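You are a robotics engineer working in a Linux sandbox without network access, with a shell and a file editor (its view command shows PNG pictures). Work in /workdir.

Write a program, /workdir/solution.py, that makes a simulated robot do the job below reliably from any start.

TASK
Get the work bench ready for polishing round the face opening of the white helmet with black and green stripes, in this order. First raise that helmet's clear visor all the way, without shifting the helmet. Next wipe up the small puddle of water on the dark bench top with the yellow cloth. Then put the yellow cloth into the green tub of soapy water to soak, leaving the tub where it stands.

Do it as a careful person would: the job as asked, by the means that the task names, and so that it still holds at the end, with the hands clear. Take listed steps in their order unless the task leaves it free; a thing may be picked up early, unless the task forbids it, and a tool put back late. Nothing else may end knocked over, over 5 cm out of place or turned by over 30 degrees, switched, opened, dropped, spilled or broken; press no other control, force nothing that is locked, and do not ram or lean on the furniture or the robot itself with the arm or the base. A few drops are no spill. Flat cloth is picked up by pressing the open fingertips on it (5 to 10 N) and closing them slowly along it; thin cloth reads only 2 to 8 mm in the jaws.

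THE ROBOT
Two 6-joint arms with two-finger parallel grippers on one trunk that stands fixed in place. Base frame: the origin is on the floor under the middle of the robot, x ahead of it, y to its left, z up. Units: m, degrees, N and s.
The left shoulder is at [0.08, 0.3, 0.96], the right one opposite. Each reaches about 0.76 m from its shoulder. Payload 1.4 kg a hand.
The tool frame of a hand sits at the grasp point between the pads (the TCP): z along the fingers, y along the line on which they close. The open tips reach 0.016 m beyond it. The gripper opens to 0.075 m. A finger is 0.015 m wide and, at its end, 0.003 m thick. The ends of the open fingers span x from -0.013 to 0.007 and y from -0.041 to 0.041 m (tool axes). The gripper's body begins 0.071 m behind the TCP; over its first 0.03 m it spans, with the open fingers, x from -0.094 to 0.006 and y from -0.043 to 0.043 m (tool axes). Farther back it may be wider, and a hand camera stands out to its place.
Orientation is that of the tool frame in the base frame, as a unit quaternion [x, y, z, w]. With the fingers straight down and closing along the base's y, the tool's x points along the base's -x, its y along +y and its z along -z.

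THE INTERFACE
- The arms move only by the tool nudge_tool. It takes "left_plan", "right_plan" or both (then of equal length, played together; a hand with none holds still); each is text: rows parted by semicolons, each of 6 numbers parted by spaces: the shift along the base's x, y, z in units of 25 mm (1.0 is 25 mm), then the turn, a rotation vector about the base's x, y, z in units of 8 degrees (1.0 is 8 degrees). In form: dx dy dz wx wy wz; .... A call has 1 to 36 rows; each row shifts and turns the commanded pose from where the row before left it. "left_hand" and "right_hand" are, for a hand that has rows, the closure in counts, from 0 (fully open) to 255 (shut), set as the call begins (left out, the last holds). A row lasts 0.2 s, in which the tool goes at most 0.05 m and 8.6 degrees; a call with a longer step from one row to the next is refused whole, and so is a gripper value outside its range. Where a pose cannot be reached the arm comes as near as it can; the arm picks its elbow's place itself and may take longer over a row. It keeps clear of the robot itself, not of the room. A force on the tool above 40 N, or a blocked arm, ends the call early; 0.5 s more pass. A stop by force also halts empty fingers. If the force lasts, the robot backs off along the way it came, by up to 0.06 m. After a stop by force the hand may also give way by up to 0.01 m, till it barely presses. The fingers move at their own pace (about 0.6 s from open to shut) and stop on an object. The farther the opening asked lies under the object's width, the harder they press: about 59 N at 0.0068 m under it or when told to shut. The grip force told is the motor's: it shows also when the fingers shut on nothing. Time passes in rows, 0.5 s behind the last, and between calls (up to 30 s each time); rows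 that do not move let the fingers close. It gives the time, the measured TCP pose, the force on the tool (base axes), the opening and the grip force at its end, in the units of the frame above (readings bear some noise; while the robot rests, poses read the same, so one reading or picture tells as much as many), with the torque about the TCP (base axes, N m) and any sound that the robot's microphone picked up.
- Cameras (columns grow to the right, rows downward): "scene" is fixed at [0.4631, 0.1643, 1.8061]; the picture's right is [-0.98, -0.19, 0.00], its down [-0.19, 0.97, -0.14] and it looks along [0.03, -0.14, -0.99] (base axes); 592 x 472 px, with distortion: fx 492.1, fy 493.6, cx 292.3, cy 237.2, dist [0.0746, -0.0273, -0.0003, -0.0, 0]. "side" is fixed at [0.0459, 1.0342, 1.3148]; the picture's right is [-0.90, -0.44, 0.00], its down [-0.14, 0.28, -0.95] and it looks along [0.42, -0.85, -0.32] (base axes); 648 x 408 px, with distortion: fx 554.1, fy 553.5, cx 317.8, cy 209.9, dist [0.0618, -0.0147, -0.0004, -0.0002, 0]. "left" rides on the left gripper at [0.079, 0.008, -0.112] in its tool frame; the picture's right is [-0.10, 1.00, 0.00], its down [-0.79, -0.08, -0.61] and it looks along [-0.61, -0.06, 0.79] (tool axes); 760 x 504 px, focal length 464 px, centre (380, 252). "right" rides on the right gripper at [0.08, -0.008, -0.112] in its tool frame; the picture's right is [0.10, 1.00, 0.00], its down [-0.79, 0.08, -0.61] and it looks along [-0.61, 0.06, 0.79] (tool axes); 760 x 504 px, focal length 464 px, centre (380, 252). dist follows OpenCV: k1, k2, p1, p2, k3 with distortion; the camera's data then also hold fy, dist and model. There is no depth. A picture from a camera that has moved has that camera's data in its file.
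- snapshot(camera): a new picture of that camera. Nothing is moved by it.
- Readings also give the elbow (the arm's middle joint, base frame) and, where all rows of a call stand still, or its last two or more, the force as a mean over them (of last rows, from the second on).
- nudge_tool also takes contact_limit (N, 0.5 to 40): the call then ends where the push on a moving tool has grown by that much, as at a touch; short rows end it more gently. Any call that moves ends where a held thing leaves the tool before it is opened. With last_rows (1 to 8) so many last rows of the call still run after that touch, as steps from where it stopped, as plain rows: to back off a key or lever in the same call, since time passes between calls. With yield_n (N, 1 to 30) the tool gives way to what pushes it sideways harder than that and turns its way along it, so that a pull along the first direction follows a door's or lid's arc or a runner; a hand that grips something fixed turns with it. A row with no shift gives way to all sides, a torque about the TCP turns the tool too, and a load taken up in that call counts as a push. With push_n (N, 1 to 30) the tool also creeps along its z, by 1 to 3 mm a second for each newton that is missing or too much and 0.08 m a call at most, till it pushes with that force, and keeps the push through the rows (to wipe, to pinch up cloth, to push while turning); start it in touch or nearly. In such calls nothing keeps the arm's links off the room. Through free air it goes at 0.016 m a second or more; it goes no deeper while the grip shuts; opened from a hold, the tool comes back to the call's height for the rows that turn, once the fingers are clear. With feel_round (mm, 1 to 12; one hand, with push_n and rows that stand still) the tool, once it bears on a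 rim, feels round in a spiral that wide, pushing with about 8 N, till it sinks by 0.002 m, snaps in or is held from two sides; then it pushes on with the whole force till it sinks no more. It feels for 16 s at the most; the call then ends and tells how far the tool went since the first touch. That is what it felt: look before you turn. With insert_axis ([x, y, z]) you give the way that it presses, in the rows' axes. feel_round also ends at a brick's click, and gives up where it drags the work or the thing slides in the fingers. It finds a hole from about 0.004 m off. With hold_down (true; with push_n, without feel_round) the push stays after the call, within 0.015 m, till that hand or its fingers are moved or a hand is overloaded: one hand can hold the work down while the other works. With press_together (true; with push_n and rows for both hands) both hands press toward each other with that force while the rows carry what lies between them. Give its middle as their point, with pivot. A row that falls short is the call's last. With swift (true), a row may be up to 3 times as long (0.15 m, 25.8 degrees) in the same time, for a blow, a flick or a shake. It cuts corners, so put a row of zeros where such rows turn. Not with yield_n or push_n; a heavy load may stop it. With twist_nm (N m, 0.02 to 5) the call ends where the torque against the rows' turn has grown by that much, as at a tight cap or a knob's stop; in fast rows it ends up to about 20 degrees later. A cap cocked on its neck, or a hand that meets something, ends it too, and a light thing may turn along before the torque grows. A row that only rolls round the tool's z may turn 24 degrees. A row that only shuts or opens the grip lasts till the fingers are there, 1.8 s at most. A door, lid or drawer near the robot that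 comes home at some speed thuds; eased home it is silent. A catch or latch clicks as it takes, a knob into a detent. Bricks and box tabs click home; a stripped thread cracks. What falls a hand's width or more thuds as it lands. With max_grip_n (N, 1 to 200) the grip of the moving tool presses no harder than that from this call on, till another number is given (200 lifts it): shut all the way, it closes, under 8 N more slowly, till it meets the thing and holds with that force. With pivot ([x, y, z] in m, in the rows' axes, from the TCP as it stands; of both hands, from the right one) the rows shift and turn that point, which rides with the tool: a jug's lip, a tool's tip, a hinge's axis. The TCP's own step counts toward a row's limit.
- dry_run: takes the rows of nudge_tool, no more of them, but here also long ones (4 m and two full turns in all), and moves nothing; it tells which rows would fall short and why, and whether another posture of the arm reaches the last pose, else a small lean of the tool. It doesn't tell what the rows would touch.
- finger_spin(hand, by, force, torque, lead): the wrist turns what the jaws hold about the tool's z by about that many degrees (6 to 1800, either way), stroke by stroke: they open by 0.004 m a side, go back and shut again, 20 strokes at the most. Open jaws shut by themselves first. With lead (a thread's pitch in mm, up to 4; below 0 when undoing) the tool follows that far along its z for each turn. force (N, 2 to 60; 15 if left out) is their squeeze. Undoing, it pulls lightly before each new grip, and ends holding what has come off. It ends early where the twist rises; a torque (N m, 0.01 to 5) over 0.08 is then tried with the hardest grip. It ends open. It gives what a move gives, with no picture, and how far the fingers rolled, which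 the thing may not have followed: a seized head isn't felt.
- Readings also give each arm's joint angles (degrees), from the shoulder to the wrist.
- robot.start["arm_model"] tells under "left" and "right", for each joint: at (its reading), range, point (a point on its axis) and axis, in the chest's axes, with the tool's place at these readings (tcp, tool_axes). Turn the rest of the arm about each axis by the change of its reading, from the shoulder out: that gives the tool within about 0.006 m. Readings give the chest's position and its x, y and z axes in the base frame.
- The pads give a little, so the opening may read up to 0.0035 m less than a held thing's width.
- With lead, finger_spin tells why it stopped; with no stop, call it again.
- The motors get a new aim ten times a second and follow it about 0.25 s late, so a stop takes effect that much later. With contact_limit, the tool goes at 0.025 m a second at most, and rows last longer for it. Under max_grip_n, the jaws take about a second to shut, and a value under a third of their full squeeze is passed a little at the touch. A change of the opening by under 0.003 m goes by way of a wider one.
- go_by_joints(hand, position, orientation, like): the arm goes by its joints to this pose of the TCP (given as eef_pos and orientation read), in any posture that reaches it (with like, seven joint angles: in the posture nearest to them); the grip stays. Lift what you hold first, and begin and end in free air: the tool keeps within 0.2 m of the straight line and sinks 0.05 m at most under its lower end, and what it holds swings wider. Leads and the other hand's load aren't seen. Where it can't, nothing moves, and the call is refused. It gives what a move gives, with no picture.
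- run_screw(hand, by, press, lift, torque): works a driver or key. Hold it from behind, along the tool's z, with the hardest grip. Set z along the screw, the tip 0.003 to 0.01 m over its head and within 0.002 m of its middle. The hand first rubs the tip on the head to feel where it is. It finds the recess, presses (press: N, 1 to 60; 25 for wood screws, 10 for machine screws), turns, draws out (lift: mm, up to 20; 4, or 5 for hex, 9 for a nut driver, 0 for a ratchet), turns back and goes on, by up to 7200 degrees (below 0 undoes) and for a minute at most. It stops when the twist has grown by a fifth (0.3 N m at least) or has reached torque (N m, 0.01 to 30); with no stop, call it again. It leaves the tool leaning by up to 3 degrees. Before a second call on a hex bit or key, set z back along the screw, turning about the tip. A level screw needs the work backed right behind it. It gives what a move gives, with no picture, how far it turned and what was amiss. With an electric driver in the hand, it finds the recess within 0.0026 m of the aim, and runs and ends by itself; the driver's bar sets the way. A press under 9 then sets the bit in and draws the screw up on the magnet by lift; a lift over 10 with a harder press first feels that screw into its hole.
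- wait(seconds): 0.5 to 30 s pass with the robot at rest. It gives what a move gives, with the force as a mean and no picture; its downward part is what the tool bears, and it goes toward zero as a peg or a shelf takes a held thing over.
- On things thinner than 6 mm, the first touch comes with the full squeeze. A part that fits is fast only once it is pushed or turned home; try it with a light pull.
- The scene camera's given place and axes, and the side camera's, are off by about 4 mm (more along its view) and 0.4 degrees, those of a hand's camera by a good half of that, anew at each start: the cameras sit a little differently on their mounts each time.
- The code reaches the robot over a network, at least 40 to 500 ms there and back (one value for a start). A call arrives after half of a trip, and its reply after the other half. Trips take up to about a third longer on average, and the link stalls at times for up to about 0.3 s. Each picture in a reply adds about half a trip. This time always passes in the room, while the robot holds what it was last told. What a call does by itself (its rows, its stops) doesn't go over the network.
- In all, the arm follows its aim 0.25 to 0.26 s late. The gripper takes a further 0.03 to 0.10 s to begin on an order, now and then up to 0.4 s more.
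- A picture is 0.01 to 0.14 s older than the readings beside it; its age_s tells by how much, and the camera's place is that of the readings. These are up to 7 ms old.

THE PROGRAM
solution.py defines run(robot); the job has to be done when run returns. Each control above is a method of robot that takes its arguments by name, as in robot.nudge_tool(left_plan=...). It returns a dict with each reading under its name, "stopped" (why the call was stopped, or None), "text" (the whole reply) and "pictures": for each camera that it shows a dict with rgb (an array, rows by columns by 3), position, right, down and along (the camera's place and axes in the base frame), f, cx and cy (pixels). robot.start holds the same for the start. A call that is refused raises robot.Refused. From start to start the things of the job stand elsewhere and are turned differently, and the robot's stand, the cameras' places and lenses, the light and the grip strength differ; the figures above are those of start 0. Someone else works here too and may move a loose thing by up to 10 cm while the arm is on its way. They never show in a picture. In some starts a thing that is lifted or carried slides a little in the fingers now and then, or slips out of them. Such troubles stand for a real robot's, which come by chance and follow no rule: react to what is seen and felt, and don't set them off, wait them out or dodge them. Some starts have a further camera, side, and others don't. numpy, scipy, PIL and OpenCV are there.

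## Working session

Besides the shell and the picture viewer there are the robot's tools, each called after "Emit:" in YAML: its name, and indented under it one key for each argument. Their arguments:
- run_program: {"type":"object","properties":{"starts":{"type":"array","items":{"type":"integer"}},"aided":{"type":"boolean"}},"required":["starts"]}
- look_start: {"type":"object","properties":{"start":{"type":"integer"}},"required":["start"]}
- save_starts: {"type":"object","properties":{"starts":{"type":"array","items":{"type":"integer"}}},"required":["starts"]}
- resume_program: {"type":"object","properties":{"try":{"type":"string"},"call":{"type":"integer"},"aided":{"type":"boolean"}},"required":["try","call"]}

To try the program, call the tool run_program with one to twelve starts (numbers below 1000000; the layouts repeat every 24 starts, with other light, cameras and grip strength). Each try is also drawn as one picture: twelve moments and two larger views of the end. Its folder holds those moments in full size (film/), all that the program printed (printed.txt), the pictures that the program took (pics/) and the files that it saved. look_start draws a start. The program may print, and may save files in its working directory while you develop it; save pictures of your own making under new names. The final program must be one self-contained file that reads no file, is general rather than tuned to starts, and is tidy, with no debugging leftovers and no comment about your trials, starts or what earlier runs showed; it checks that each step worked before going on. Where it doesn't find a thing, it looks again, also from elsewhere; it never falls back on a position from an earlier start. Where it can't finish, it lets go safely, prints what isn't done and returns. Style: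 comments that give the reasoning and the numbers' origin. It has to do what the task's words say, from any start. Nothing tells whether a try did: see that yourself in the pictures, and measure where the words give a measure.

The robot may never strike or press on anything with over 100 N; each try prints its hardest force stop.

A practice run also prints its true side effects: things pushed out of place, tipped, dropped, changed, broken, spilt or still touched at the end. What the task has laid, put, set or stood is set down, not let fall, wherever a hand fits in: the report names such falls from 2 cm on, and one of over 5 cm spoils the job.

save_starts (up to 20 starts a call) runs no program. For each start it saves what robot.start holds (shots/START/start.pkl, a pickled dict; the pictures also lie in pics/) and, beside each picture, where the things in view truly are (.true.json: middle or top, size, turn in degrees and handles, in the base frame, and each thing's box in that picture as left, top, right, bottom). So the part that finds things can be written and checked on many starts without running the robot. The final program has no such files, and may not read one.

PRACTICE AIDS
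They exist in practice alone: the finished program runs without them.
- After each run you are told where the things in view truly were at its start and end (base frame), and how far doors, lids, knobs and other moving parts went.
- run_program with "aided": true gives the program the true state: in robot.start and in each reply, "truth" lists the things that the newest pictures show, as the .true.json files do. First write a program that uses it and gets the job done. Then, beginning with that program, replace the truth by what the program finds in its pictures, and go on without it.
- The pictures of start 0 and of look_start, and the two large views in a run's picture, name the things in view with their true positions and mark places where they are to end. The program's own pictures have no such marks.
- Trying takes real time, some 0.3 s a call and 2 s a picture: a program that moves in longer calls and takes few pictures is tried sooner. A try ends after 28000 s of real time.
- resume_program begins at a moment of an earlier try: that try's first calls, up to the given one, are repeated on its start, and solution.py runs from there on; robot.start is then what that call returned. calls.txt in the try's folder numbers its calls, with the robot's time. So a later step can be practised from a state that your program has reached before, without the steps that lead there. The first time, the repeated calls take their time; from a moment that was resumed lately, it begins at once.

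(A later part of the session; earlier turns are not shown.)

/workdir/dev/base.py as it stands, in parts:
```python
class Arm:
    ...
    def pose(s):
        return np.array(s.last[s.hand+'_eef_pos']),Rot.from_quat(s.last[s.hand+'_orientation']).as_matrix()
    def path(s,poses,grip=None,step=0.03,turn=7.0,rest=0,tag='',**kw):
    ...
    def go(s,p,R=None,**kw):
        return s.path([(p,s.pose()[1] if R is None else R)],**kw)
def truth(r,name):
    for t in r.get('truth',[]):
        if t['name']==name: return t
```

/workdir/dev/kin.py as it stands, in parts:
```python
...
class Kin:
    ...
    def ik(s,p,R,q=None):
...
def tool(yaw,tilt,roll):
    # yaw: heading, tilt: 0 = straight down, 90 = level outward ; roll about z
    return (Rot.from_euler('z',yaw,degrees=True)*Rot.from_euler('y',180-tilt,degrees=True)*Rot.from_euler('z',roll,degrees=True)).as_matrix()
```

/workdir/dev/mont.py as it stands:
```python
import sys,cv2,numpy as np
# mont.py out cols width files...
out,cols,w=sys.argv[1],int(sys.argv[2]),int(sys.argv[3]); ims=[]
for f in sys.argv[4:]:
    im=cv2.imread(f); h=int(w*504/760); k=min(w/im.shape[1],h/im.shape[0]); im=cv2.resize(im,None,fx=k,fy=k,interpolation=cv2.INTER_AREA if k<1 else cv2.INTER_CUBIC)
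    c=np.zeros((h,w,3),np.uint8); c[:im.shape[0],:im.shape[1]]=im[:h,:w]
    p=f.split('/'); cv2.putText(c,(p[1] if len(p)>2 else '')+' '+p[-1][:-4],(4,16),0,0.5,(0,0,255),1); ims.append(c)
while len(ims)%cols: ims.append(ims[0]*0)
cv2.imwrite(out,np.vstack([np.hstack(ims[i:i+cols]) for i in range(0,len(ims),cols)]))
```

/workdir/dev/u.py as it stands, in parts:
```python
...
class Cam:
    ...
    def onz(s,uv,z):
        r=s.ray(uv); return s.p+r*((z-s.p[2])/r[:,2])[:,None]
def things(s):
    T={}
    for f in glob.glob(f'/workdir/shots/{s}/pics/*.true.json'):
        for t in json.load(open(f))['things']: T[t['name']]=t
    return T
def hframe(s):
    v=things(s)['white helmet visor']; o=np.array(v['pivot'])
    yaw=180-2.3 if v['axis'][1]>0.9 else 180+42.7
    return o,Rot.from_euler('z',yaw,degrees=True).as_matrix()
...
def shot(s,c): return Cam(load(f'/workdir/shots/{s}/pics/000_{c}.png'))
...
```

```bash
cd /workdir; ls runs/004_start0/pics/*.png | xargs -n1 basename | tr '\n' ' '; P=runs/004_start0/pics; python3 dev/mont.py dev/z.png 3 640 $(ls $P/*_left.png | sed -n '3p;12p;23p') $(ls $P/*_side.png | sed -n '2p;4p') $(ls $P/*_left.png | tail -1) $(ls $P/*_side.png | tail -1) $(ls $P/*_scene.png | tail -3 | head -1)  $(ls $P/*_scene.png | tail -1)
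```

```text
000_left.png 000_right.png 000_scene.png 000_side.png 005_left.png 007_left.png 008_side.png 011_left.png 013_left.png 015_left.png 018_left.png 020_left.png 022_left.png 024_left.png 027_left.png 029_left.png 030_side.png 031_scene.png 033_left.png 035_left.png 037_left.png 040_left.png 042_left.png 044_left.png 047_left.png 049_left.png 051_left.png 053_left.png 054_side.png 056_scene.png 058_left.png 060_left.png 061_side.png 062_scene.png 064_left.png 066_left.png 067_side.png 068_scene.png 071_left.png 072_side.png 074_scene.png 
```

View /workdir/dev/z.png

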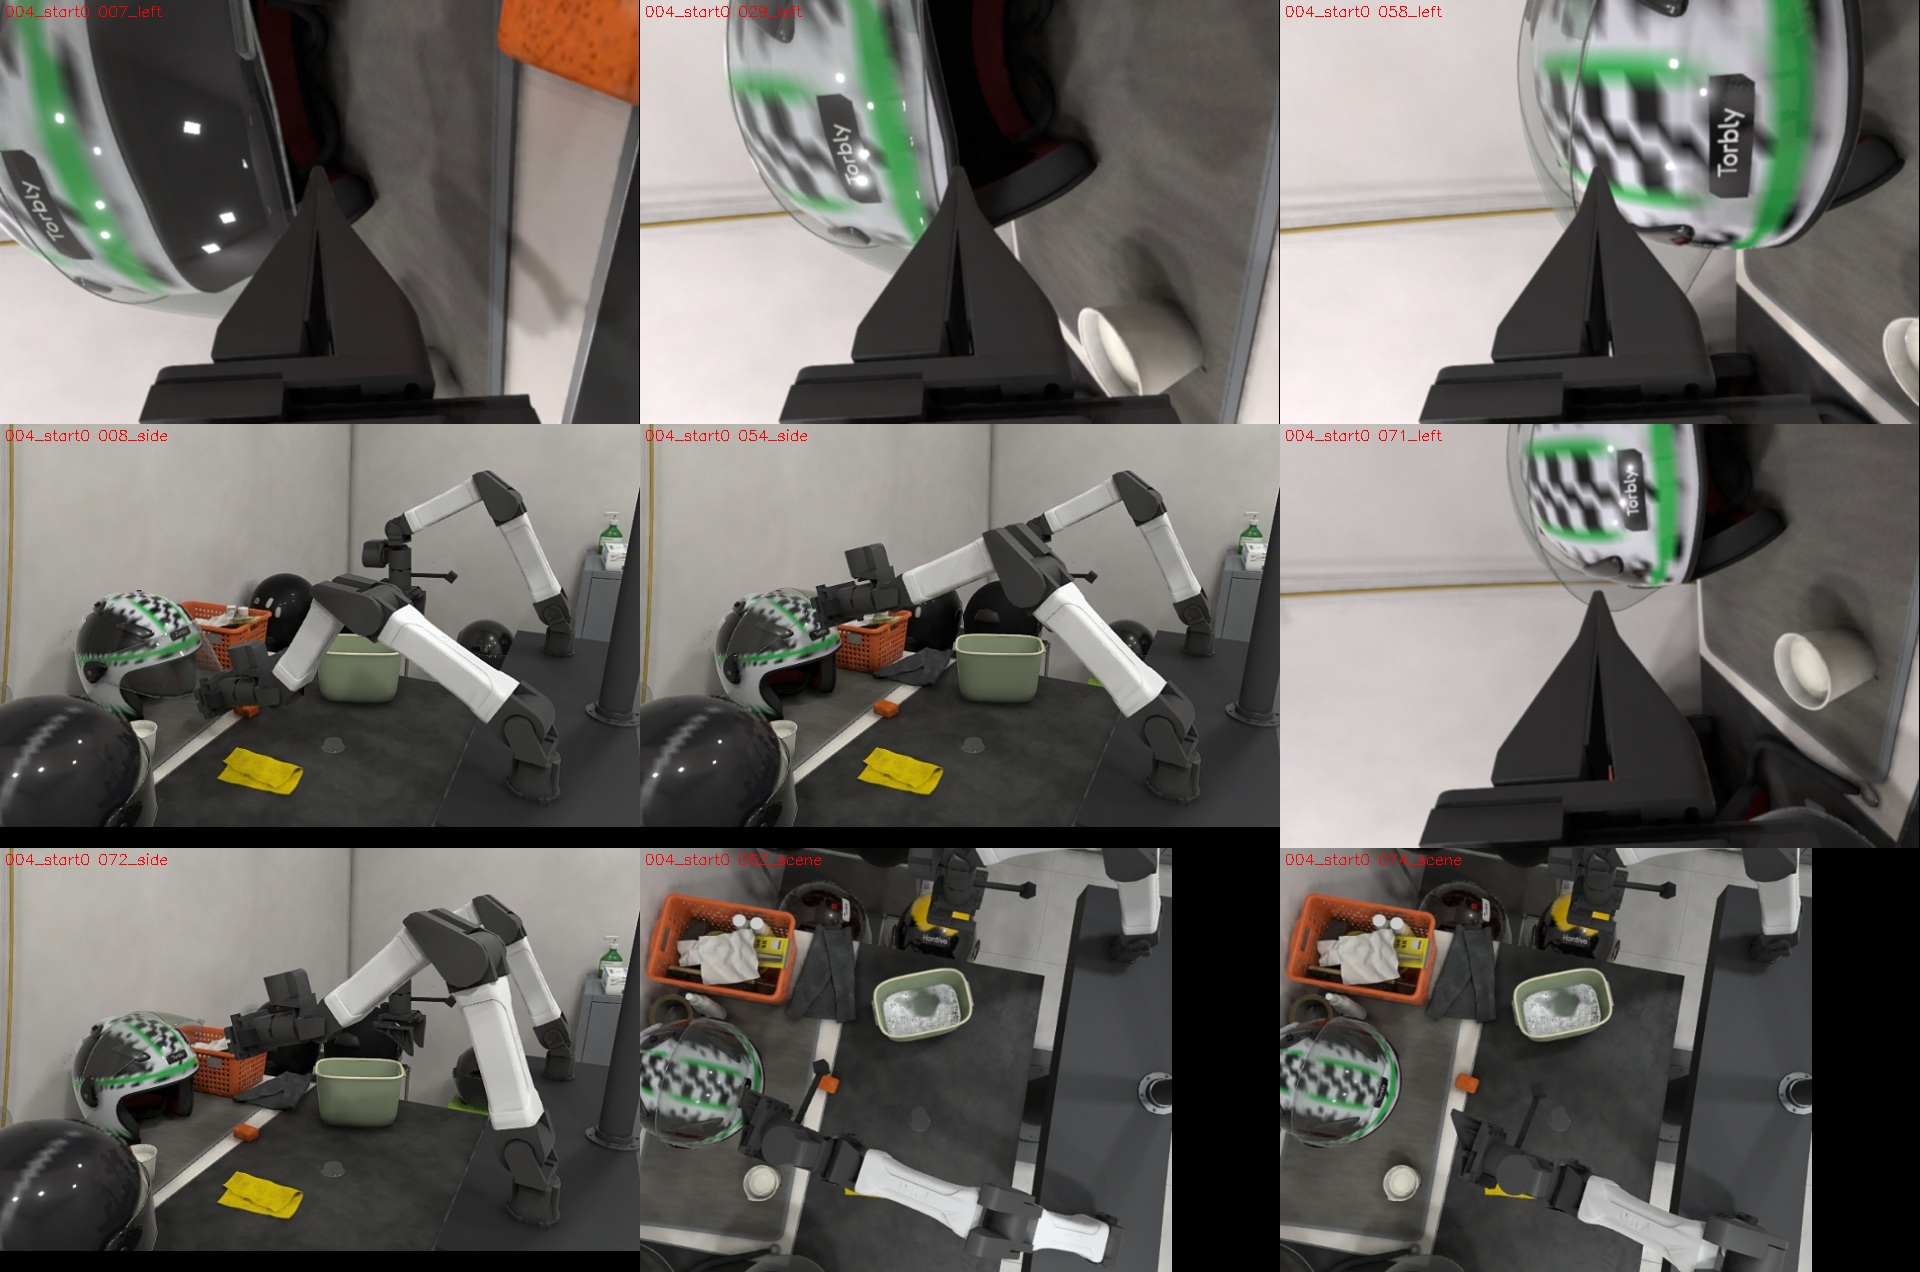

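```bash
cd /workdir; cd dev; python3 - <<'E'
from u import *
c=shot(0,'scene'); print(c.onz([[312,301]],.75))
c=shot(0,'side'); print(c.onz([[336,325]],.75))
c=shot(0,'left'); print(c.onz([[119,175],[68,180],[170,187],[110,136],[115,212]],.75)); print(c.onz([[311,173],[435,139],[462,306],[338,345]],.755))
for s,uv in [(1,(273,206)),(2,(309,222)),(3,(255,294)),(5,(324,312)),(6,(278,315)),(7,(238,308)),(8,(267,303)),(9,(251,228)),(10,(243,313)),(11,(271,212)),(12,(262,243)),(13,(245,310)),(14,(265,213)),(17,(254,224)),(18,(401,218)),(19,(222,323))]:
    o,R=hframe(s); print(s,((shot(s,'scene').onz([uv],.75)-o)@R).round(3), ((np.array(things(s)['green tub']['centre'])-o)@R).round(3))
E
cd ..; cat > dev/e3.py <<'E'
def run(robot):
    np.set_printoptions(suppress=True,linewidth=160)
    L=Arm(robot,'left')
    def snap(*cams):
        for c in cams: r=robot.snapshot(camera=c)
        print('   ',truth(r,'yellow polishing cloth'))
    c=np.array(truth(robot.start,'yellow polishing cloth')['centre']); tub=np.array(truth(robot.start,'green tub')['centre'])
    R=tool(0,0,-85)
    L.go(c+[0,0,.13],R); snap('left')
    L.go(c+[0,0,.04],R); snap('left','side')
    L.go(L.pose()[0],rest=4,push_n=7,tag='press'); snap('left','side')
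    L.go(L.pose()[0],rest=8,push_n=7,grip=255,max_grip_n=40,tag='close'); snap('left','side')
    L.go(c+[0,0,.11],R); snap('left','side','scene')
    w=np.array([0.47,0.162,0.75])
    L.go(w+[0,0.0,.11],R); snap('left','side')
    L.go(w+[0,0.0,.045],R,step=.015); snap('left','side')
    L.go(L.pose()[0],rest=4,push_n=5,tag='press'); snap('left','side')
    p=L.pose()[0]
    L.go(p+[0,0.1,.11],R); snap('left','side','scene')
    L.go(w+[0,0.06,.045],R,step=.015)
    L.go(L.pose()[0],rest=4,push_n=5,tag='press'); snap('left','side')
    p=L.pose()[0]
    L.path([(p+[0,-.1,0],R),(p,R)],step=.01,push_n=5,tag='wipe'); snap('left','side')
    L.go(p+[0,0.05,.11],R); snap('left','side','scene')
    L.go(p+[0,0.0,.22],tool(-20,15,0));
    R=tool(-45,25,0)
    L.go(tub+[0,0,.16],R); snap('left','side','scene')
    L.go(tub+[0,0,.03],R,step=.015); snap('left','side','scene')
    L.go(L.pose()[0],R,grip=80,rest=4); snap('left','side')
    L.go(tub+[0,0,.16],R); snap('left','side','scene')
    L.go([.4,.3,1.0],tool(0,10,0)); snap('left','side','scene')
E
cat dev/kin.py dev/base.py dev/e3.py > solution.py
```

```text
[[0.424  0.1457 0.75  ]]
[[0.4398 0.1451 0.75  ]]
[[0.4325 0.1402 0.75  ]
 [0.4323 0.1086 0.75  ]
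 [0.4436 0.1671 0.75  ]
 [0.4085 0.1462 0.75  ]
 [0.4571 0.1261 0.75  ]]
[[0.4412 0.2547 0.755 ]
 [0.428  0.3271 0.755 ]
 [0.559  0.3421 0.755 ]
 [0.5905 0.2461 0.755 ]]
1 [[ 0.464  0.026 -0.126]] [ 0.6    0.274 -0.062]
2 [[ 0.478  0.03  -0.126]] [ 0.501  0.267 -0.062]
3 [[ 0.469  0.032 -0.126]] [ 0.455  0.205 -0.062]
5 [[ 0.471  0.023 -0.126]] [ 0.567  0.247 -0.062]
6 [[ 0.468  0.034 -0.126]] [ 0.555  0.348 -0.062]
7 [[ 0.469  0.028 -0.126]] [ 0.478  0.291 -0.062]
8 [[ 0.47   0.036 -0.126]] [ 0.454  0.248 -0.062]
9 [[ 0.468  0.03  -0.126]] [ 0.433  0.308 -0.062]
10 [[ 0.477  0.032 -0.126]] [ 0.423  0.181 -0.062]
11 [[ 0.465  0.028 -0.126]] [ 0.466  0.336 -0.062]
12 [[ 0.473  0.038 -0.126]] [ 0.424  0.26  -0.062]
13 [[ 0.47   0.041 -0.126]] [ 0.586  0.358 -0.062]
14 [[ 0.464  0.025 -0.126]] [ 0.408  0.262 -0.062]
17 [[ 0.475  0.035 -0.126]] [ 0.48   0.307 -0.062]
18 [[ 0.467  0.029 -0.126]] [ 0.448  0.269 -0.062]
19 [[ 0.464  0.029 -0.126]] [ 0.577  0.268 -0.062]
```

Emit:
run_program:
  starts: [0]
  aided: true

```text
start 0: the program ran to its end; ended at 69 s after 59 calls; force stops 0; side effects: helmet white visor was not taken as far as it goes; picture: runs/005_start0/film.png
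truly, at the start (base frame, m): white helmet visor middle [0.794, 0.165, 0.887], turned to 19.8 degrees (shut 0.0, open 75.0); yellow polishing cloth middle [0.513, 0.293, 0.753]; green tub middle [0.475, -0.095, 0.814], turned -67.0 degrees; grey helmet visor middle [0.638, 0.543, 0.86], turned to -0.0 degrees (shut 0.0, open 75.0); orange applicator sponge middle [0.662, 0.108, 0.762]; paper cup middle [0.747, 0.349, 0.781], turned -68.0 degrees; grey buffing cloth middle [0.717, -0.154, 0.759]; chin strap ring middle [0.701, 0.495, 0.755], turned -90.0 degrees; tissue scrap middle [0.774, 0.392, 0.754]; black and yellow helmet middle [0.478, -0.409, 0.483], turned 180.0 degrees; matt black helmet middle [0.67, -0.627, 0.764], turned 0.0 degrees; grey helmet middle [0.638, 0.629, 0.879], turned 0.0 degrees; black and yellow helmet visor middle [0.478, -0.315, 0.453], turned to -0.0 degrees (shut 0.0, open 75.0)
truly, at the end (base frame, m): white helmet visor middle [0.794, 0.165, 0.887], turned to 19.8 degrees (shut 0.0, open 75.0); yellow polishing cloth middle [0.512, 0.293, 0.753]; green tub middle [0.475, -0.091, 0.814], turned -66.0 degrees; grey helmet visor middle [0.638, 0.543, 0.86], turned to -0.0 degrees (shut 0.0, open 75.0); grey buffing cloth middle [0.717, -0.154, 0.759]; orange applicator sponge middle [0.662, 0.108, 0.762]; paper cup middle [0.747, 0.349, 0.781], turned -68.0 degrees; black and yellow helmet middle [0.478, -0.409, 0.483], turned 180.0 degrees; matt black helmet middle [0.67, -0.627, 0.764], turned 0.0 degrees; chin strap ring middle [0.701, 0.495, 0.755], turned -90.0 degrees; black and yellow helmet visor middle [0.478, -0.315, 0.453], turned to -0.0 degrees (shut 0.0, open 75.0); grey helmet middle [0.638, 0.629, 0.879], turned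 0.0 degrees
truly, parts that move: white helmet visor turns from 0 (shut) to 75 (open) degrees: 19.8 at the start, 19.8 to 19.8 on the way, 19.8 at the end; grey helmet visor turns from 0 (shut) to 75 (open) degrees: -0 at the start, -0 to -0 on the way, -0 at the end; black and yellow helmet visor turns from 0 (shut) to 75 (open) degrees: -0 at the start, -0 to -0 on the way, -0 at the end; grey helmet right vent slider slides from 0 (shut) to 9 (open) mm: -0 at the start, -0 to -0 on the way, -0 at the end
.0  
press l t 34.7 at [0.4751 0.2243 0.7937] err [  0.1  -0.3 -14.3] [0. 0. 0.] F [0.3, 1.3, 1.2] gap 0.0  
    {'name': 'yellow polishing cloth', 'centre': [0.512, 0.293, 0.753], 'corners': [[0.587, 0.249, 0.754], [0.566, 0.348, 0.755], [0.43, 0.333, 0.753], [0.44, 0.26, 0.756]], 'top_z': 0.765}
wipe l t 40.5 at [0.4823 0.1745 0.7669] err [  7.2 -49.8 -26.8] [-9.9 -2.1 -2.5] F [-0.8, -6.3, 7.7] gap 0.0  
    {'name': 'yellow polishing cloth', 'centre': [0.512, 0.293, 0.753], 'corners': [[0.587, 0.249, 0.754], [0.566, 0.348, 0.755], [0.43, 0.333, 0.753], [0.44, 0.26, 0.756]], 'top_z': 0.765}
 l t 43.6 at [0.4617 0.3194 0.8697] err [-13.4  45.1 -34. ] [9.3 3.6 2.4] F [-3.1, -1.0, -2.7] gap 0.0  
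    {'name': 'yellow polishing cloth', 'centre': [0.512, 0.293, 0.753], 'corners': [[0.586, 0.249, 0.754], [0.567, 0.348, 0.754], [0.431, 0.335, 0.753], [0.439, 0.262, 0.756]], 'top_z': 0.765}
 l t 49.2 at [0.4769 0.2304 1.0236] err [1.8 6.1 9.9] [-0.7 -0.7  0.5] F [-8.9, 1.3, -5.0] gap 0.0  
 l t 51.6 at [0.4757 0.0022 0.9905] err [ 0.7 97.2 16.5] [0.7 2.6 6.9] F [-4.2, 3.1, -1.3] gap 0.0  
    {'name': 'yellow polishing cloth', 'centre': [0.512, 0.293, 0.753], 'corners': [[0.586, 0.249, 0.754], [0.567, 0.348, 0.754], [0.431, 0.335, 0.753], [0.439, 0.262, 0.756]], 'top_z': 0.765}
 l t 56.4 at [ 0.4756 -0.0958  0.8462] err [ 0.6 -0.8  2.2] [0.3 0.2 0.4] F [0.6, 0.9, 0.5] gap 0.0  
    {'name': 'yellow polishing cloth', 'centre': [0.512, 0.293, 0.753], 'corners': [[0.586, 0.249, 0.754], [0.567, 0.348, 0.754], [0.431, 0.335, 0.753], [0.439, 0.262, 0.756]], 'top_z': 0.765}
 l t 59.8 at [ 0.474  -0.0939  0.8336] err [ -1.6   1.9 -12.6] [0.8 0.5 0.1] F [1.3, -1.5, -1.4] gap 0.0511  
    {'name': 'yellow polishing cloth', 'centre': [0.512, 0.293, 0.753], 'corners': [[0.586, 0.249, 0.754], [0.567, 0.348, 0.754], [0.431, 0.335, 0.753], [0.439, 0.262, 0.756]], 'top_z': 0.765}
 l t 62.3 at [ 0.4752 -0.0941  0.8915] err [  0.2   0.9 -82.5] [-0.3 -0.5  0.1] F [-3.5, 2.4, 1.5] gap 0.0511  
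    {'name': 'yellow polishing cloth', 'centre': [0.512, 0.293, 0.753], 'corners': [[0.586, 0.249, 0.754], [0.567, 0.348, 0.754], [0.431, 0.335, 0.753], [0.439, 0.262, 0.756]], 'top_z': 0.765}
 l t 67.5 at [0.3957 0.2969 0.9883] err [ -4.3  -3.1 -11.7] [-0.1  1.6 -0.4] F [-2.5, -2.0, -2.8] gap 0.0511  
    {'name': 'yellow polishing cloth', 'centre': [0.512, 0.293, 0.753], 'corners': [[0.586, 0.249, 0.754], [0.567, 0.348, 0.754], [0.431, 0.335, 0.753], [0.439, 0.262, 0.756]], 'top_z': 0.765}
```

```bash
cd /workdir; d=$(ls -d runs/* | tail -1); echo $d; head -30 $d/printed.txt | sed "s/'name': 'yellow polishing cloth', //"; P=$d/pics;  python3 dev/mont.py dev/z.png 4 480 $(ls $P/*_left.png | tail -n +2);  python3 dev/mont.py dev/z2.png 4 480 $(ls $P/*_side.png | tail -n +2)
```

```text
runs/005_start0
 l t 3.4 at [0.5118 0.2908 0.8856] err [-1.2 -2.2  2.6] [ 0.1 -0.3 -0.6] F [-8.3, -1.7, -1.1] gap 0.075  
    {'centre': [0.513, 0.293, 0.753], 'corners': [[0.588, 0.25, 0.755], [0.568, 0.349, 0.755], [0.431, 0.333, 0.753], [0.442, 0.26, 0.757]], 'top_z': 0.765}
 l t 5.5 at [0.5162 0.2934 0.7964] err [3.2 0.4 3.4] [ 0.1 -0.5 -0.1] F [0.3, 0.2, 1.6] gap 0.075  
    {'centre': [0.513, 0.293, 0.753], 'corners': [[0.588, 0.25, 0.755], [0.568, 0.349, 0.755], [0.431, 0.333, 0.753], [0.442, 0.26, 0.757]], 'top_z': 0.765}
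press l t 8.4 at [0.5163 0.2939 0.7811] err [  0.1   0.5 -15.3] [ 0.1 -0.1  0.1] F [-0.6, 0.1, 1.8] gap 0.075  
    {'centre': [0.513, 0.293, 0.753], 'corners': [[0.588, 0.25, 0.755], [0.568, 0.349, 0.755], [0.431, 0.333, 0.753], [0.442, 0.26, 0.757]], 'top_z': 0.765}
close l t 14.5 at [0.517  0.294  0.7681] err [  0.7   0.1 -13. ] [-0.4 -0.2  0.4] F [-2.7, -0.7, 7.2] gap 0.0  
    {'centre': [0.514, 0.293, 0.753], 'corners': [[0.589, 0.25, 0.754], [0.568, 0.348, 0.755], [0.432, 0.333, 0.753], [0.443, 0.26, 0.757]], 'top_z': 0.765}
 l t 17.1 at [0.5069 0.2927 0.837 ] err [ -6.1  -0.3 -26. ] [-0.3  1.9  0.4] F [1.9, 0.6, -2.5] gap 0.0  
    {'centre': [0.512, 0.293, 0.753], 'corners': [[0.587, 0.249, 0.754], [0.566, 0.348, 0.755], [0.43, 0.333, 0.753], [0.44, 0.26, 0.756]], 'top_z': 0.765}
 l t 20.5 at [0.472  0.1641 0.8627] err [2.  2.1 2.7] [ 0.2 -0.3 -0.3] F [-0.2, 1.6, -0.3] gap 0.0  
    {'centre': [0.512, 0.293, 0.753], 'corners': [[0.587, 0.249, 0.754], [0.566, 0.348, 0.755], [0.43, 0.333, 0.753], [0.44, 0.26, 0.756]], 'top_z': 0.765}
 l t 23.4 at [0.4739 0.162  0.8068] err [ 3.9  0.  11.8] [-0.2 -1.5 -0.2] F [2.6, -0.2, 2.0] gap 0.0  
    {'centre': [0.512, 0.293, 0.753], 'corners': [[0.587, 0.249, 0.754], [0.566, 0.348, 0.755], [0.43, 0.333, 0.753], [0.44, 0.26, 0.756]], 'top_z': 0.765}
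press l t 26.2 at [0.4737 0.1618 0.7908] err [ -0.2  -0.2 -16. ] [0.1 0.1 0. ] F [-2.4, 0.0, 2.4] gap 0.0  
    {'centre': [0.512, 0.293, 0.753], 'corners': [[0.587, 0.249, 0.754], [0.566, 0.348, 0.755], [0.43, 0.333, 0.753], [0.44, 0.26, 0.756]], 'top_z': 0.765}
 l t 29.1 at [0.4684 0.2604 0.8875] err [ -5.3  -1.4 -13.3] [0.3 1.7 0.4] F [6.7, -0.3, -1.3] gap 0.0  
    {'centre': [0.512, 0.293, 0.753], 'corners': [[0.587, 0.249, 0.754], [0.566, 0.348, 0.755], [0.43, 0.333, 0.753], [0.44, 0.26, 0.756]], 'top_z': 0.765}
 l t 32.9 at [0.475  0.2246 0.808 ] err [ 5.   2.6 13. ] [ 0.  -1.4 -0.1] F [-1.1, 0.2, 1.6] gap 0.0  
press l t 34.7 at [0.4751 0.2243 0.7937] err [  0.1  -0.3 -14.3] [0. 0. 0.] F [0.3, 1.3, 1.2] gap 0.0  
    {'centre': [0.512, 0.293, 0.753], 'corners': [[0.587, 0.249, 0.754], [0.566, 0.348, 0.755], [0.43, 0.333, 0.753], [0.44, 0.26, 0.756]], 'top_z': 0.765}
wipe l t 40.5 at [0.4823 0.1745 0.7669] err [  7.2 -49.8 -26.8] [-9.9 -2.1 -2.5] F [-0.8, -6.3, 7.7] gap 0.0  
    {'centre': [0.512, 0.293, 0.753], 'corners': [[0.587, 0.249, 0.754], [0.566, 0.348, 0.755], [0.43, 0.333, 0.753], [0.44, 0.26, 0.756]], 'top_z': 0.765}
 l t 43.6 at [0.4617 0.3194 0.8697] err [-13.4  45.1 -34. ] [9.3 3.6 2.4] F [-3.1, -1.0, -2.7] gap 0.0  
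    {'centre': [0.512, 0.293, 0.753], 'corners': [[0.586, 0.249, 0.754], [0.567, 0.348, 0.754], [0.431, 0.335, 0.753], [0.439, 0.262, 0.756]], 'top_z': 0.765}
 l t 49.2 at [0.4769 0.2304 1.0236] err [1.8 6.1 9.9] [-0.7 -0.7  0.5] F [-8.9, 1.3, -5.0] gap 0.0  
 l t 51.6 at [0.4757 0.0022 0.9905] err [ 0.7 97.2 16.5] [0.7 2.6 6.9] F [-4.2, 3.1, -1.3] gap 0.0  
    {'centre': [0.512, 0.293, 0.753], 'corners': [[0.586, 0.249, 0.754], [0.567, 0.348, 0.754], [0.431, 0.335, 0.753], [0.439, 0.262, 0.756]], 'top_z': 0.765}
 l t 56.4 at [ 0.4756 -0.0958  0.8462] err [ 0.6 -0.8  2.2] [0.3 0.2 0.4] F [0.6, 0.9, 0.5] gap 0.0  
    {'centre': [0.512, 0.293, 0.753], 'corners': [[0.586, 0.249, 0.754], [0.567, 0.348, 0.754], [0.431, 0.335, 0.753], [0.439, 0.262, 0.756]], 'top_z': 0.765}
```

View /workdir/dev/z.png

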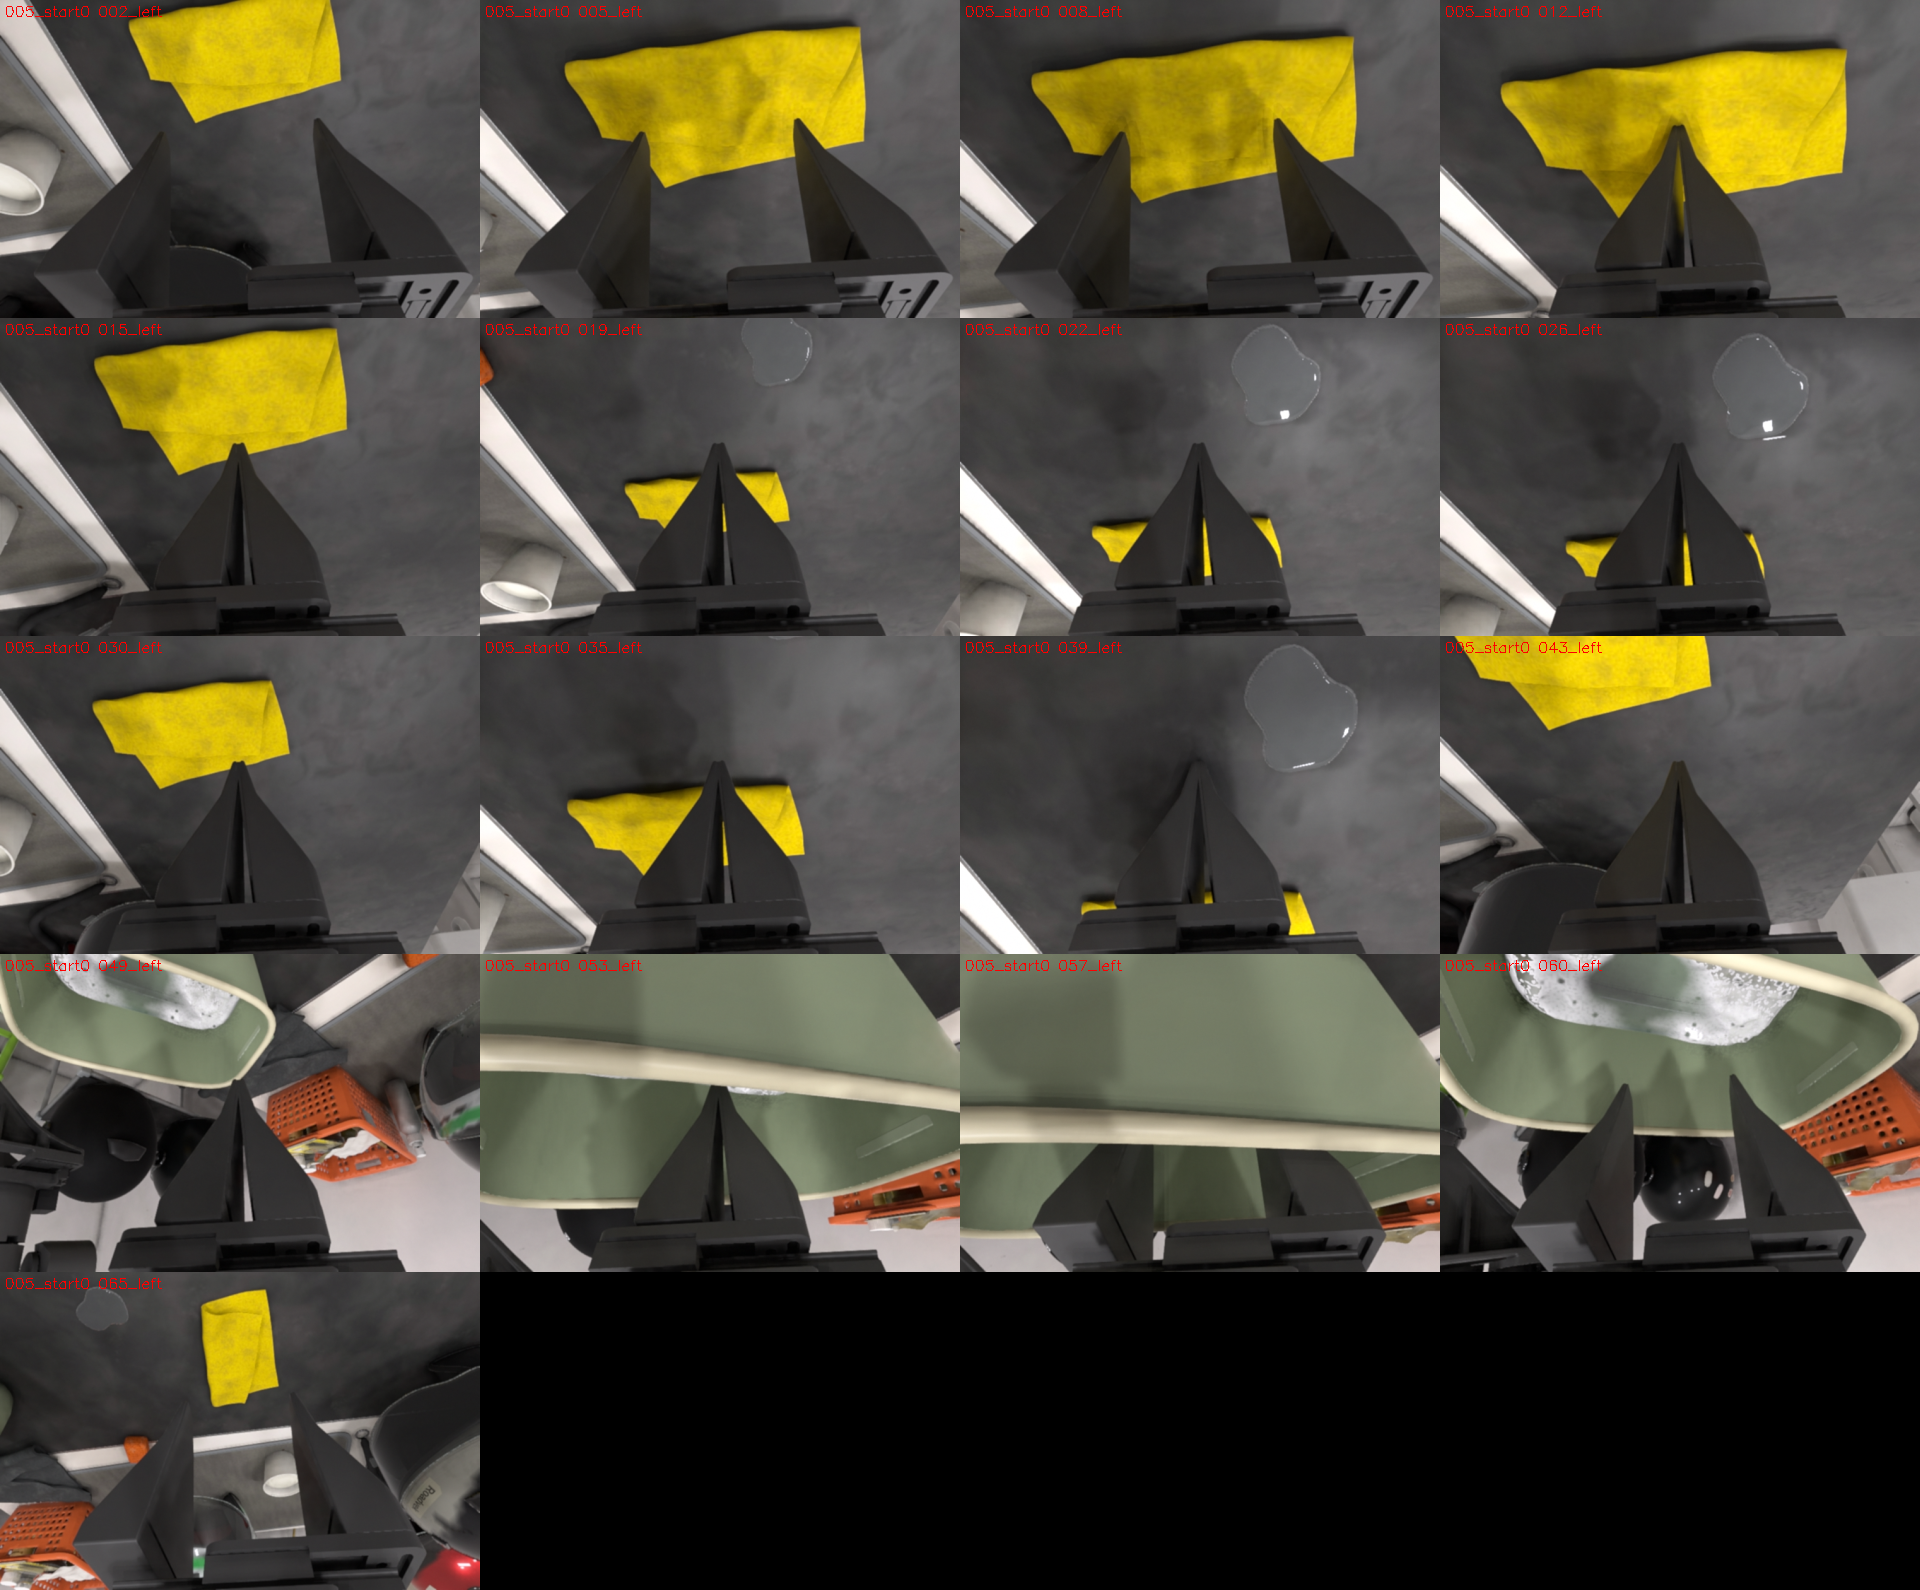

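View /workdir/dev/z2.png

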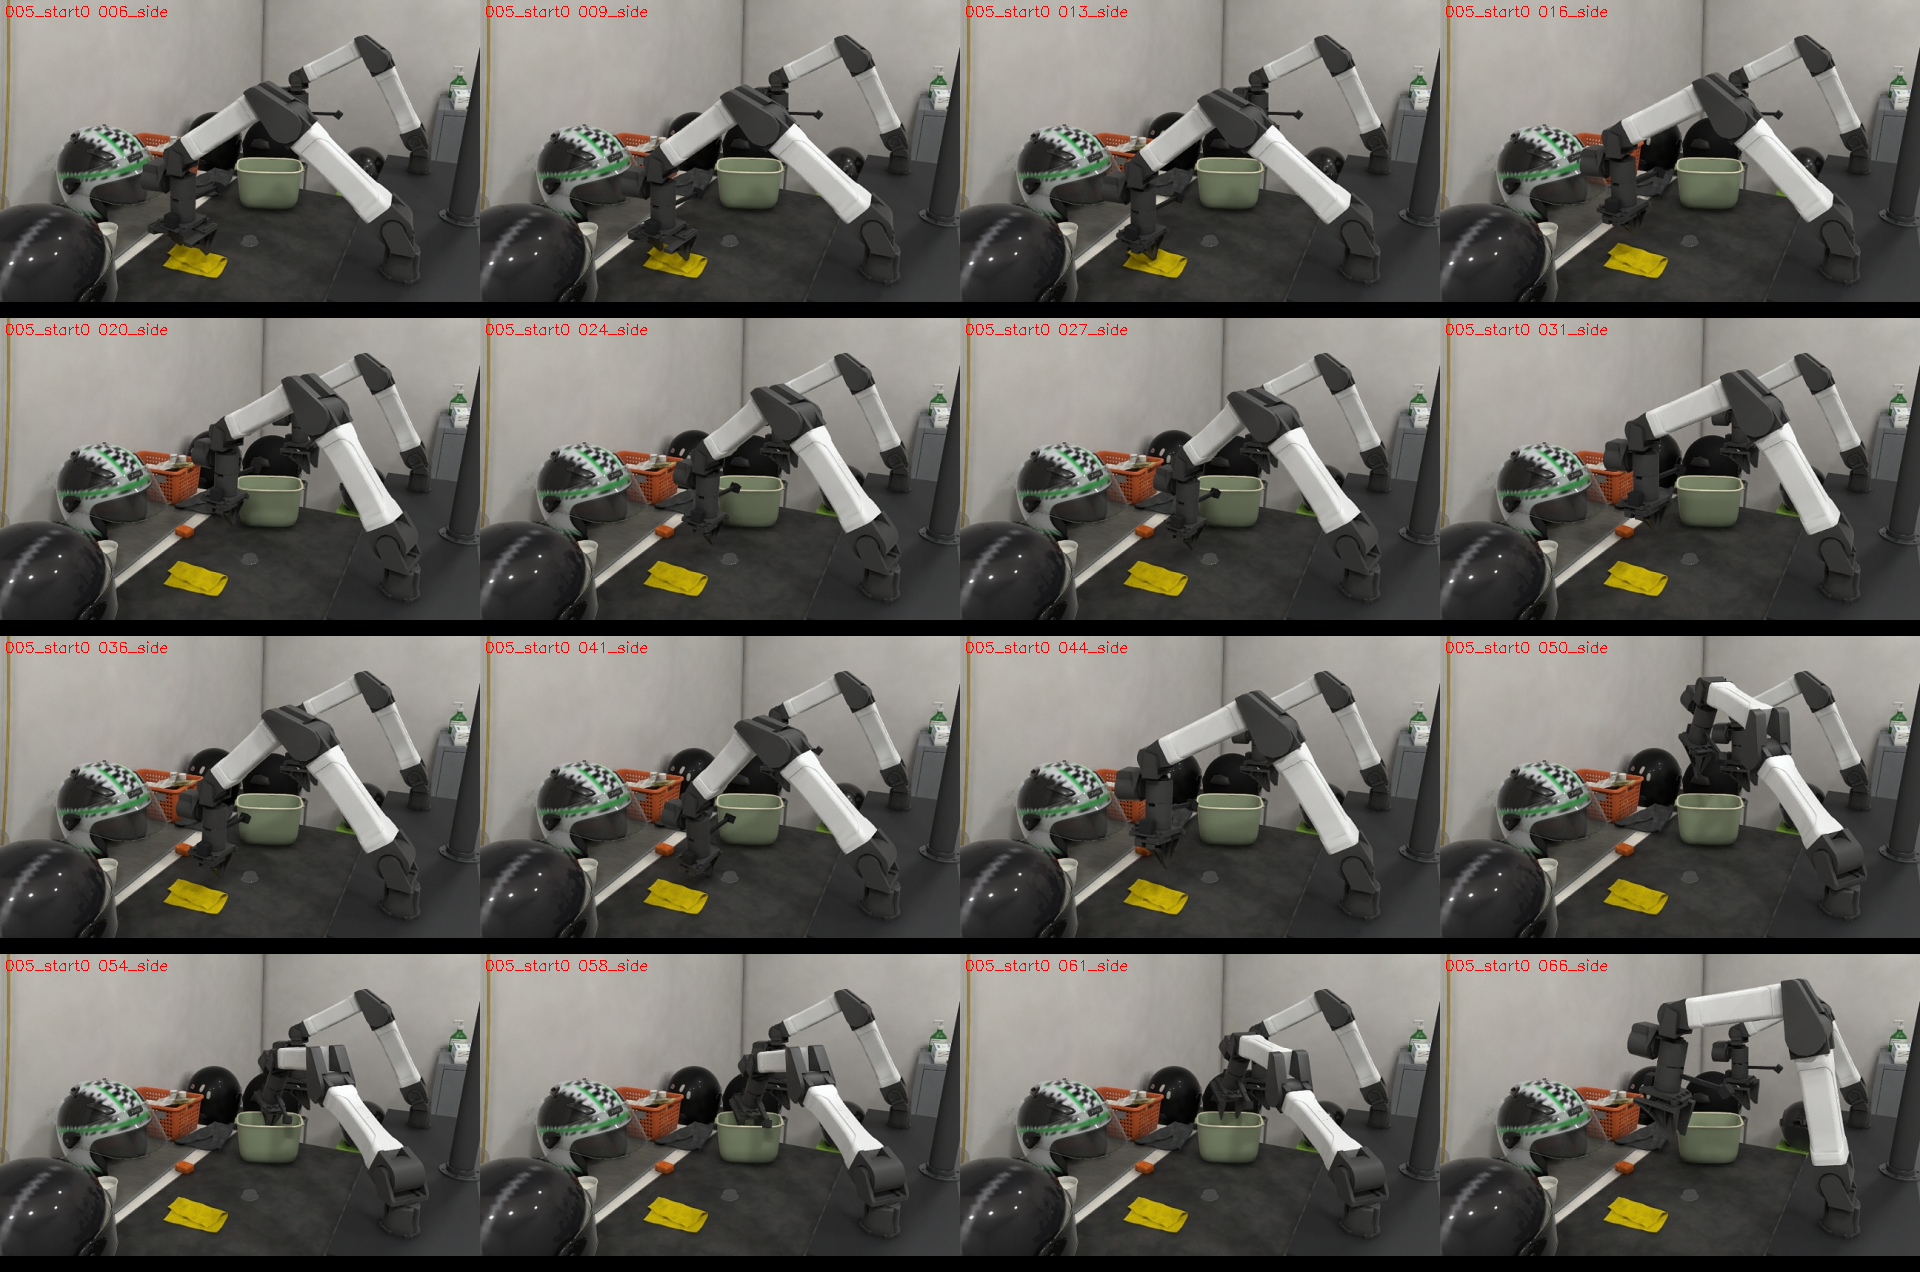

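```bash
cd /workdir; cat > dev/e4.py <<'E'
def run(robot):
    np.set_printoptions(suppress=True,linewidth=160)
    rng=np.random.default_rng(1); K=Kin(robot.start,'left'); log=[]
    cp=np.array(robot.start['left_eef_pos']); cR=Rot.from_quat(robot.start['left_orientation']).as_matrix()
    log.append((cp,cR,{k:v for k,v in robot.start.items() if k!='pictures'}))
    def go(p,R,**kw):
        nonlocal cp,cR
        p=np.array(p,float); w=Rot.from_matrix(R@cR.T).as_rotvec(degrees=True)
        n=max(1,int(np.ceil(max(np.linalg.norm(p-cp)/.03,np.linalg.norm(w)/7))))
        r=robot.nudge_tool(left_plan=';'.join([' '.join('%.5f'%v for v in np.r_[(p-cp)/.025,w/8]/n)]*n),**kw)
        r2=robot.wait(seconds=.5)
        cp,cR=p,R; log.append((cp,cR,r,r2))
        if r['stopped']: print(r['stopped'])
    def ok(p,R):
        q=np.array(log[-1][2]['left_joint angles'])[K.k]; w=Rot.from_matrix(R@cR.T).as_rotvec()
        for t in np.linspace(0,1,8):
            q,e=K.ik(cp+t*(p-cp),Rot.from_rotvec(w*t).as_matrix()@cR,q)
            if t>.3 and (e>5e-4 or (q-K.lim[:,0]).min()<4 or (K.lim[:,1]-q).min()<4 or q[2]<25): return False
        return True
    go(cp+[0,0,.06],cR)
    for i in range(50):
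        while True:
            if i%3==2: p=cp+rng.normal(0,.008,3); R=Rot.from_rotvec(rng.normal(0,.02,3)).as_matrix()@cR
            else:
                p=np.array([rng.uniform(.35,.6),rng.uniform(.1,.35),rng.uniform(.93,1.08)]); R=tool(np.degrees(np.arctan2(p[1]-.3,p[0]-.06))+rng.normal(0,10),rng.uniform(0,80),rng.uniform(-95,95))
            if ok(p,R): break
        go(p,R)
    pickle.dump(log,open('log.pkl','wb'))
    if robot.start['pictures']['side']['position'][1]>0:
        go([.45,.3,1.1],tool(0,70,0))
        go([.4,.5,1.2],tool(20,80,0),left_hand=0); robot.snapshot(camera='side');robot.snapshot(camera='left')
        go([.4,.5,1.2],tool(20,80,90)); robot.snapshot(camera='side')
        go([.4,.5,1.2],tool(20,80,90),left_hand=255); robot.snapshot(camera='side');robot.snapshot(camera='left')
        pickle.dump(log,open('log.pkl','wb'))
E
cat dev/kin.py dev/base.py dev/e4.py > solution.py
```

```text
(no output)
```

Emit:
run_program:
  starts: [0,4,8]
  aided: true

```text
start 0: the program ran to its end; ended at 204 s after 115 calls; force stops 0; side effects: helmet white visor was not taken as far as it goes; picture: runs/006_start0/film.png
truly, at the start (base frame, m): white helmet visor middle [0.794, 0.165, 0.887], turned to 19.8 degrees (shut 0.0, open 75.0); yellow polishing cloth middle [0.513, 0.293, 0.753]; green tub middle [0.475, -0.095, 0.814], turned -67.0 degrees; grey helmet visor middle [0.638, 0.543, 0.86], turned to -0.0 degrees (shut 0.0, open 75.0); orange applicator sponge middle [0.662, 0.108, 0.762]; paper cup middle [0.747, 0.349, 0.781], turned -68.0 degrees; grey buffing cloth middle [0.717, -0.154, 0.759]; chin strap ring middle [0.701, 0.495, 0.755], turned -90.0 degrees; tissue scrap middle [0.774, 0.392,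 0.754]; black and yellow helmet middle [0.478, -0.409, 0.483], turned 180.0 degrees; matt black helmet middle [0.67, -0.627, 0.764], turned 0.0 degrees; grey helmet middle [0.638, 0.629, 0.879], turned 0.0 degrees; black and yellow helmet visor middle [0.478, -0.315, 0.453], turned to -0.0 degrees (shut 0.0, open 75.0)
truly, at the end (base frame, m): white helmet visor middle [0.794, 0.165, 0.887], turned to 19.8 degrees (shut 0.0, open 75.0); yellow polishing cloth middle [0.513, 0.293, 0.753]; green tub middle [0.475, -0.095, 0.814], turned -67.0 degrees; grey buffing cloth middle [0.717, -0.154, 0.759]; grey helmet right vent slider middle [0.584, 0.731, 0.957], slid to -0.0 (shut 0.0, open 0.009); grey helmet visor middle [0.638, 0.543, 0.86], turned to -0.0 degrees (shut 0.0, open 75.0); black and yellow helmet middle [0.478, -0.409, 0.483], turned 180.0 degrees; grey helmet middle [0.638, 0.629, 0.879], turned 0.0 degrees; matt black helmet middle [0.67, -0.627, 0.764], turned 0.0 degrees; black and yellow helmet visor middle [0.478, -0.315, 0.453], turned to -0.0 degrees (shut 0.0, open 75.0)
truly, parts that move: white helmet visor turns from 0 (shut) to 75 (open) degrees: 19.8 at the start, 19.8 to 19.8 on the way, 19.8 at the end; grey helmet visor turns from 0 (shut) to 75 (open) degrees: -0 at the start, -0 to -0 on the way, -0 at the end; black and yellow helmet visor turns from 0 (shut) to 75 (open) degrees: -0 at the start, -0 to -0 on the way, -0 at the end; grey helmet right vent slider slides from 0 (shut) to 9 (open) mm: -0 at the start, -0 to -0 on the way, -0 at the end; white helmet left vent slider slides from 0 (shut) to 9 (open) mm: -0 at the start, -0 to -0 on the way, -0 at the end; spray button slides from 0 (shut) to 5 (open) mm: -0 at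 the start, -0 to -0 on the way, -0 at the end

start 4: the simulator could not run this start; take another

start 8: the program ran to its end; ended at 166 s after 102 calls; force stops 0; side effects: helmet white visor was not taken as far as it goes; picture: runs/006_start8/film.png
truly, at the start (base frame, m): white helmet visor middle [0.744, 0.065, 0.887], turned to 19.8 degrees (shut 0.0, open 75.0); yellow polishing cloth middle [0.463, 0.193, 0.753]; green tub middle [0.388, -0.17, 0.814], turned -175.0 degrees; grey helmet visor middle [0.588, 0.443, 0.86], turned to -0.0 degrees (shut 0.0, open 75.0); chin strap ring middle [0.651, 0.395, 0.755], turned -90.0 degrees; grey helmet middle [0.588, 0.529, 0.879], turned 0.0 degrees; paper cup middle [0.697, 0.249, 0.781], turned -68.0 degrees; tissue scrap middle [0.724, 0.292, 0.754]; orange applicator sponge middle [0.612, 0.008, 0.762]; grey buffing cloth middle [0.667, -0.254, 0.759]; red helmet chin strap middle [0.779, 0.481, 0.761]
truly, at the end (base frame, m): white helmet visor middle [0.744, 0.065, 0.887], turned to 19.8 degrees (shut 0.0, open 75.0); yellow polishing cloth middle [0.463, 0.193, 0.753]; green tub middle [0.388, -0.17, 0.814], turned -175.0 degrees; grey helmet visor middle [0.588, 0.443, 0.86], turned to -0.0 degrees (shut 0.0, open 75.0); paper cup middle [0.697, 0.249, 0.781], turned -68.0 degrees; grey buffing cloth middle [0.667, -0.254, 0.759]; grey helmet middle [0.588, 0.529, 0.879], turned 0.0 degrees; orange applicator sponge middle [0.612, 0.008, 0.762]; chin strap ring middle [0.651, 0.395, 0.755], turned -90.0 degrees; tissue scrap middle [0.724, 0.292, 0.754]
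truly, parts that move: white helmet visor turns from 0 (shut) to 75 (open) degrees: 19.8 at the start, 19.8 to 19.8 on the way, 19.8 at the end; grey helmet visor turns from 0 (shut) to 75 (open) degrees: -0 at the start, -0 to -0 on the way, -0 at the end; red helmet visor turns from 0 (shut) to 75 (open) degrees: 39.6 at the start, 39.6 to 39.6 on the way, 39.6 at the end; white helmet right vent slider slides from 0 (shut) to 9 (open) mm: -0 at the start, -0 to -0 on the way, -0 at the end; white helmet left vent slider slides from 0 (shut) to 9 (open) mm: -0 at the start, -0 to -0 on the way, -0 at the end; spray button slides from 0 (shut) to 5 (open) mm: -0 at the start, -0 to -0 on the way, -0 at the end
```

```bash
cd /workdir; ls runs/* | tail -30
```

```text
film.png
pics
printed.txt
solution.py

runs/005_start0:
calls.txt
film
film.png
pics
printed.txt
solution.py

runs/006_start0:
calls.txt
film
film.png
log.pkl
pics
printed.txt
solution.py

runs/006_start8:
calls.txt
film
film.png
log.pkl
pics
printed.txt
solution.py
```

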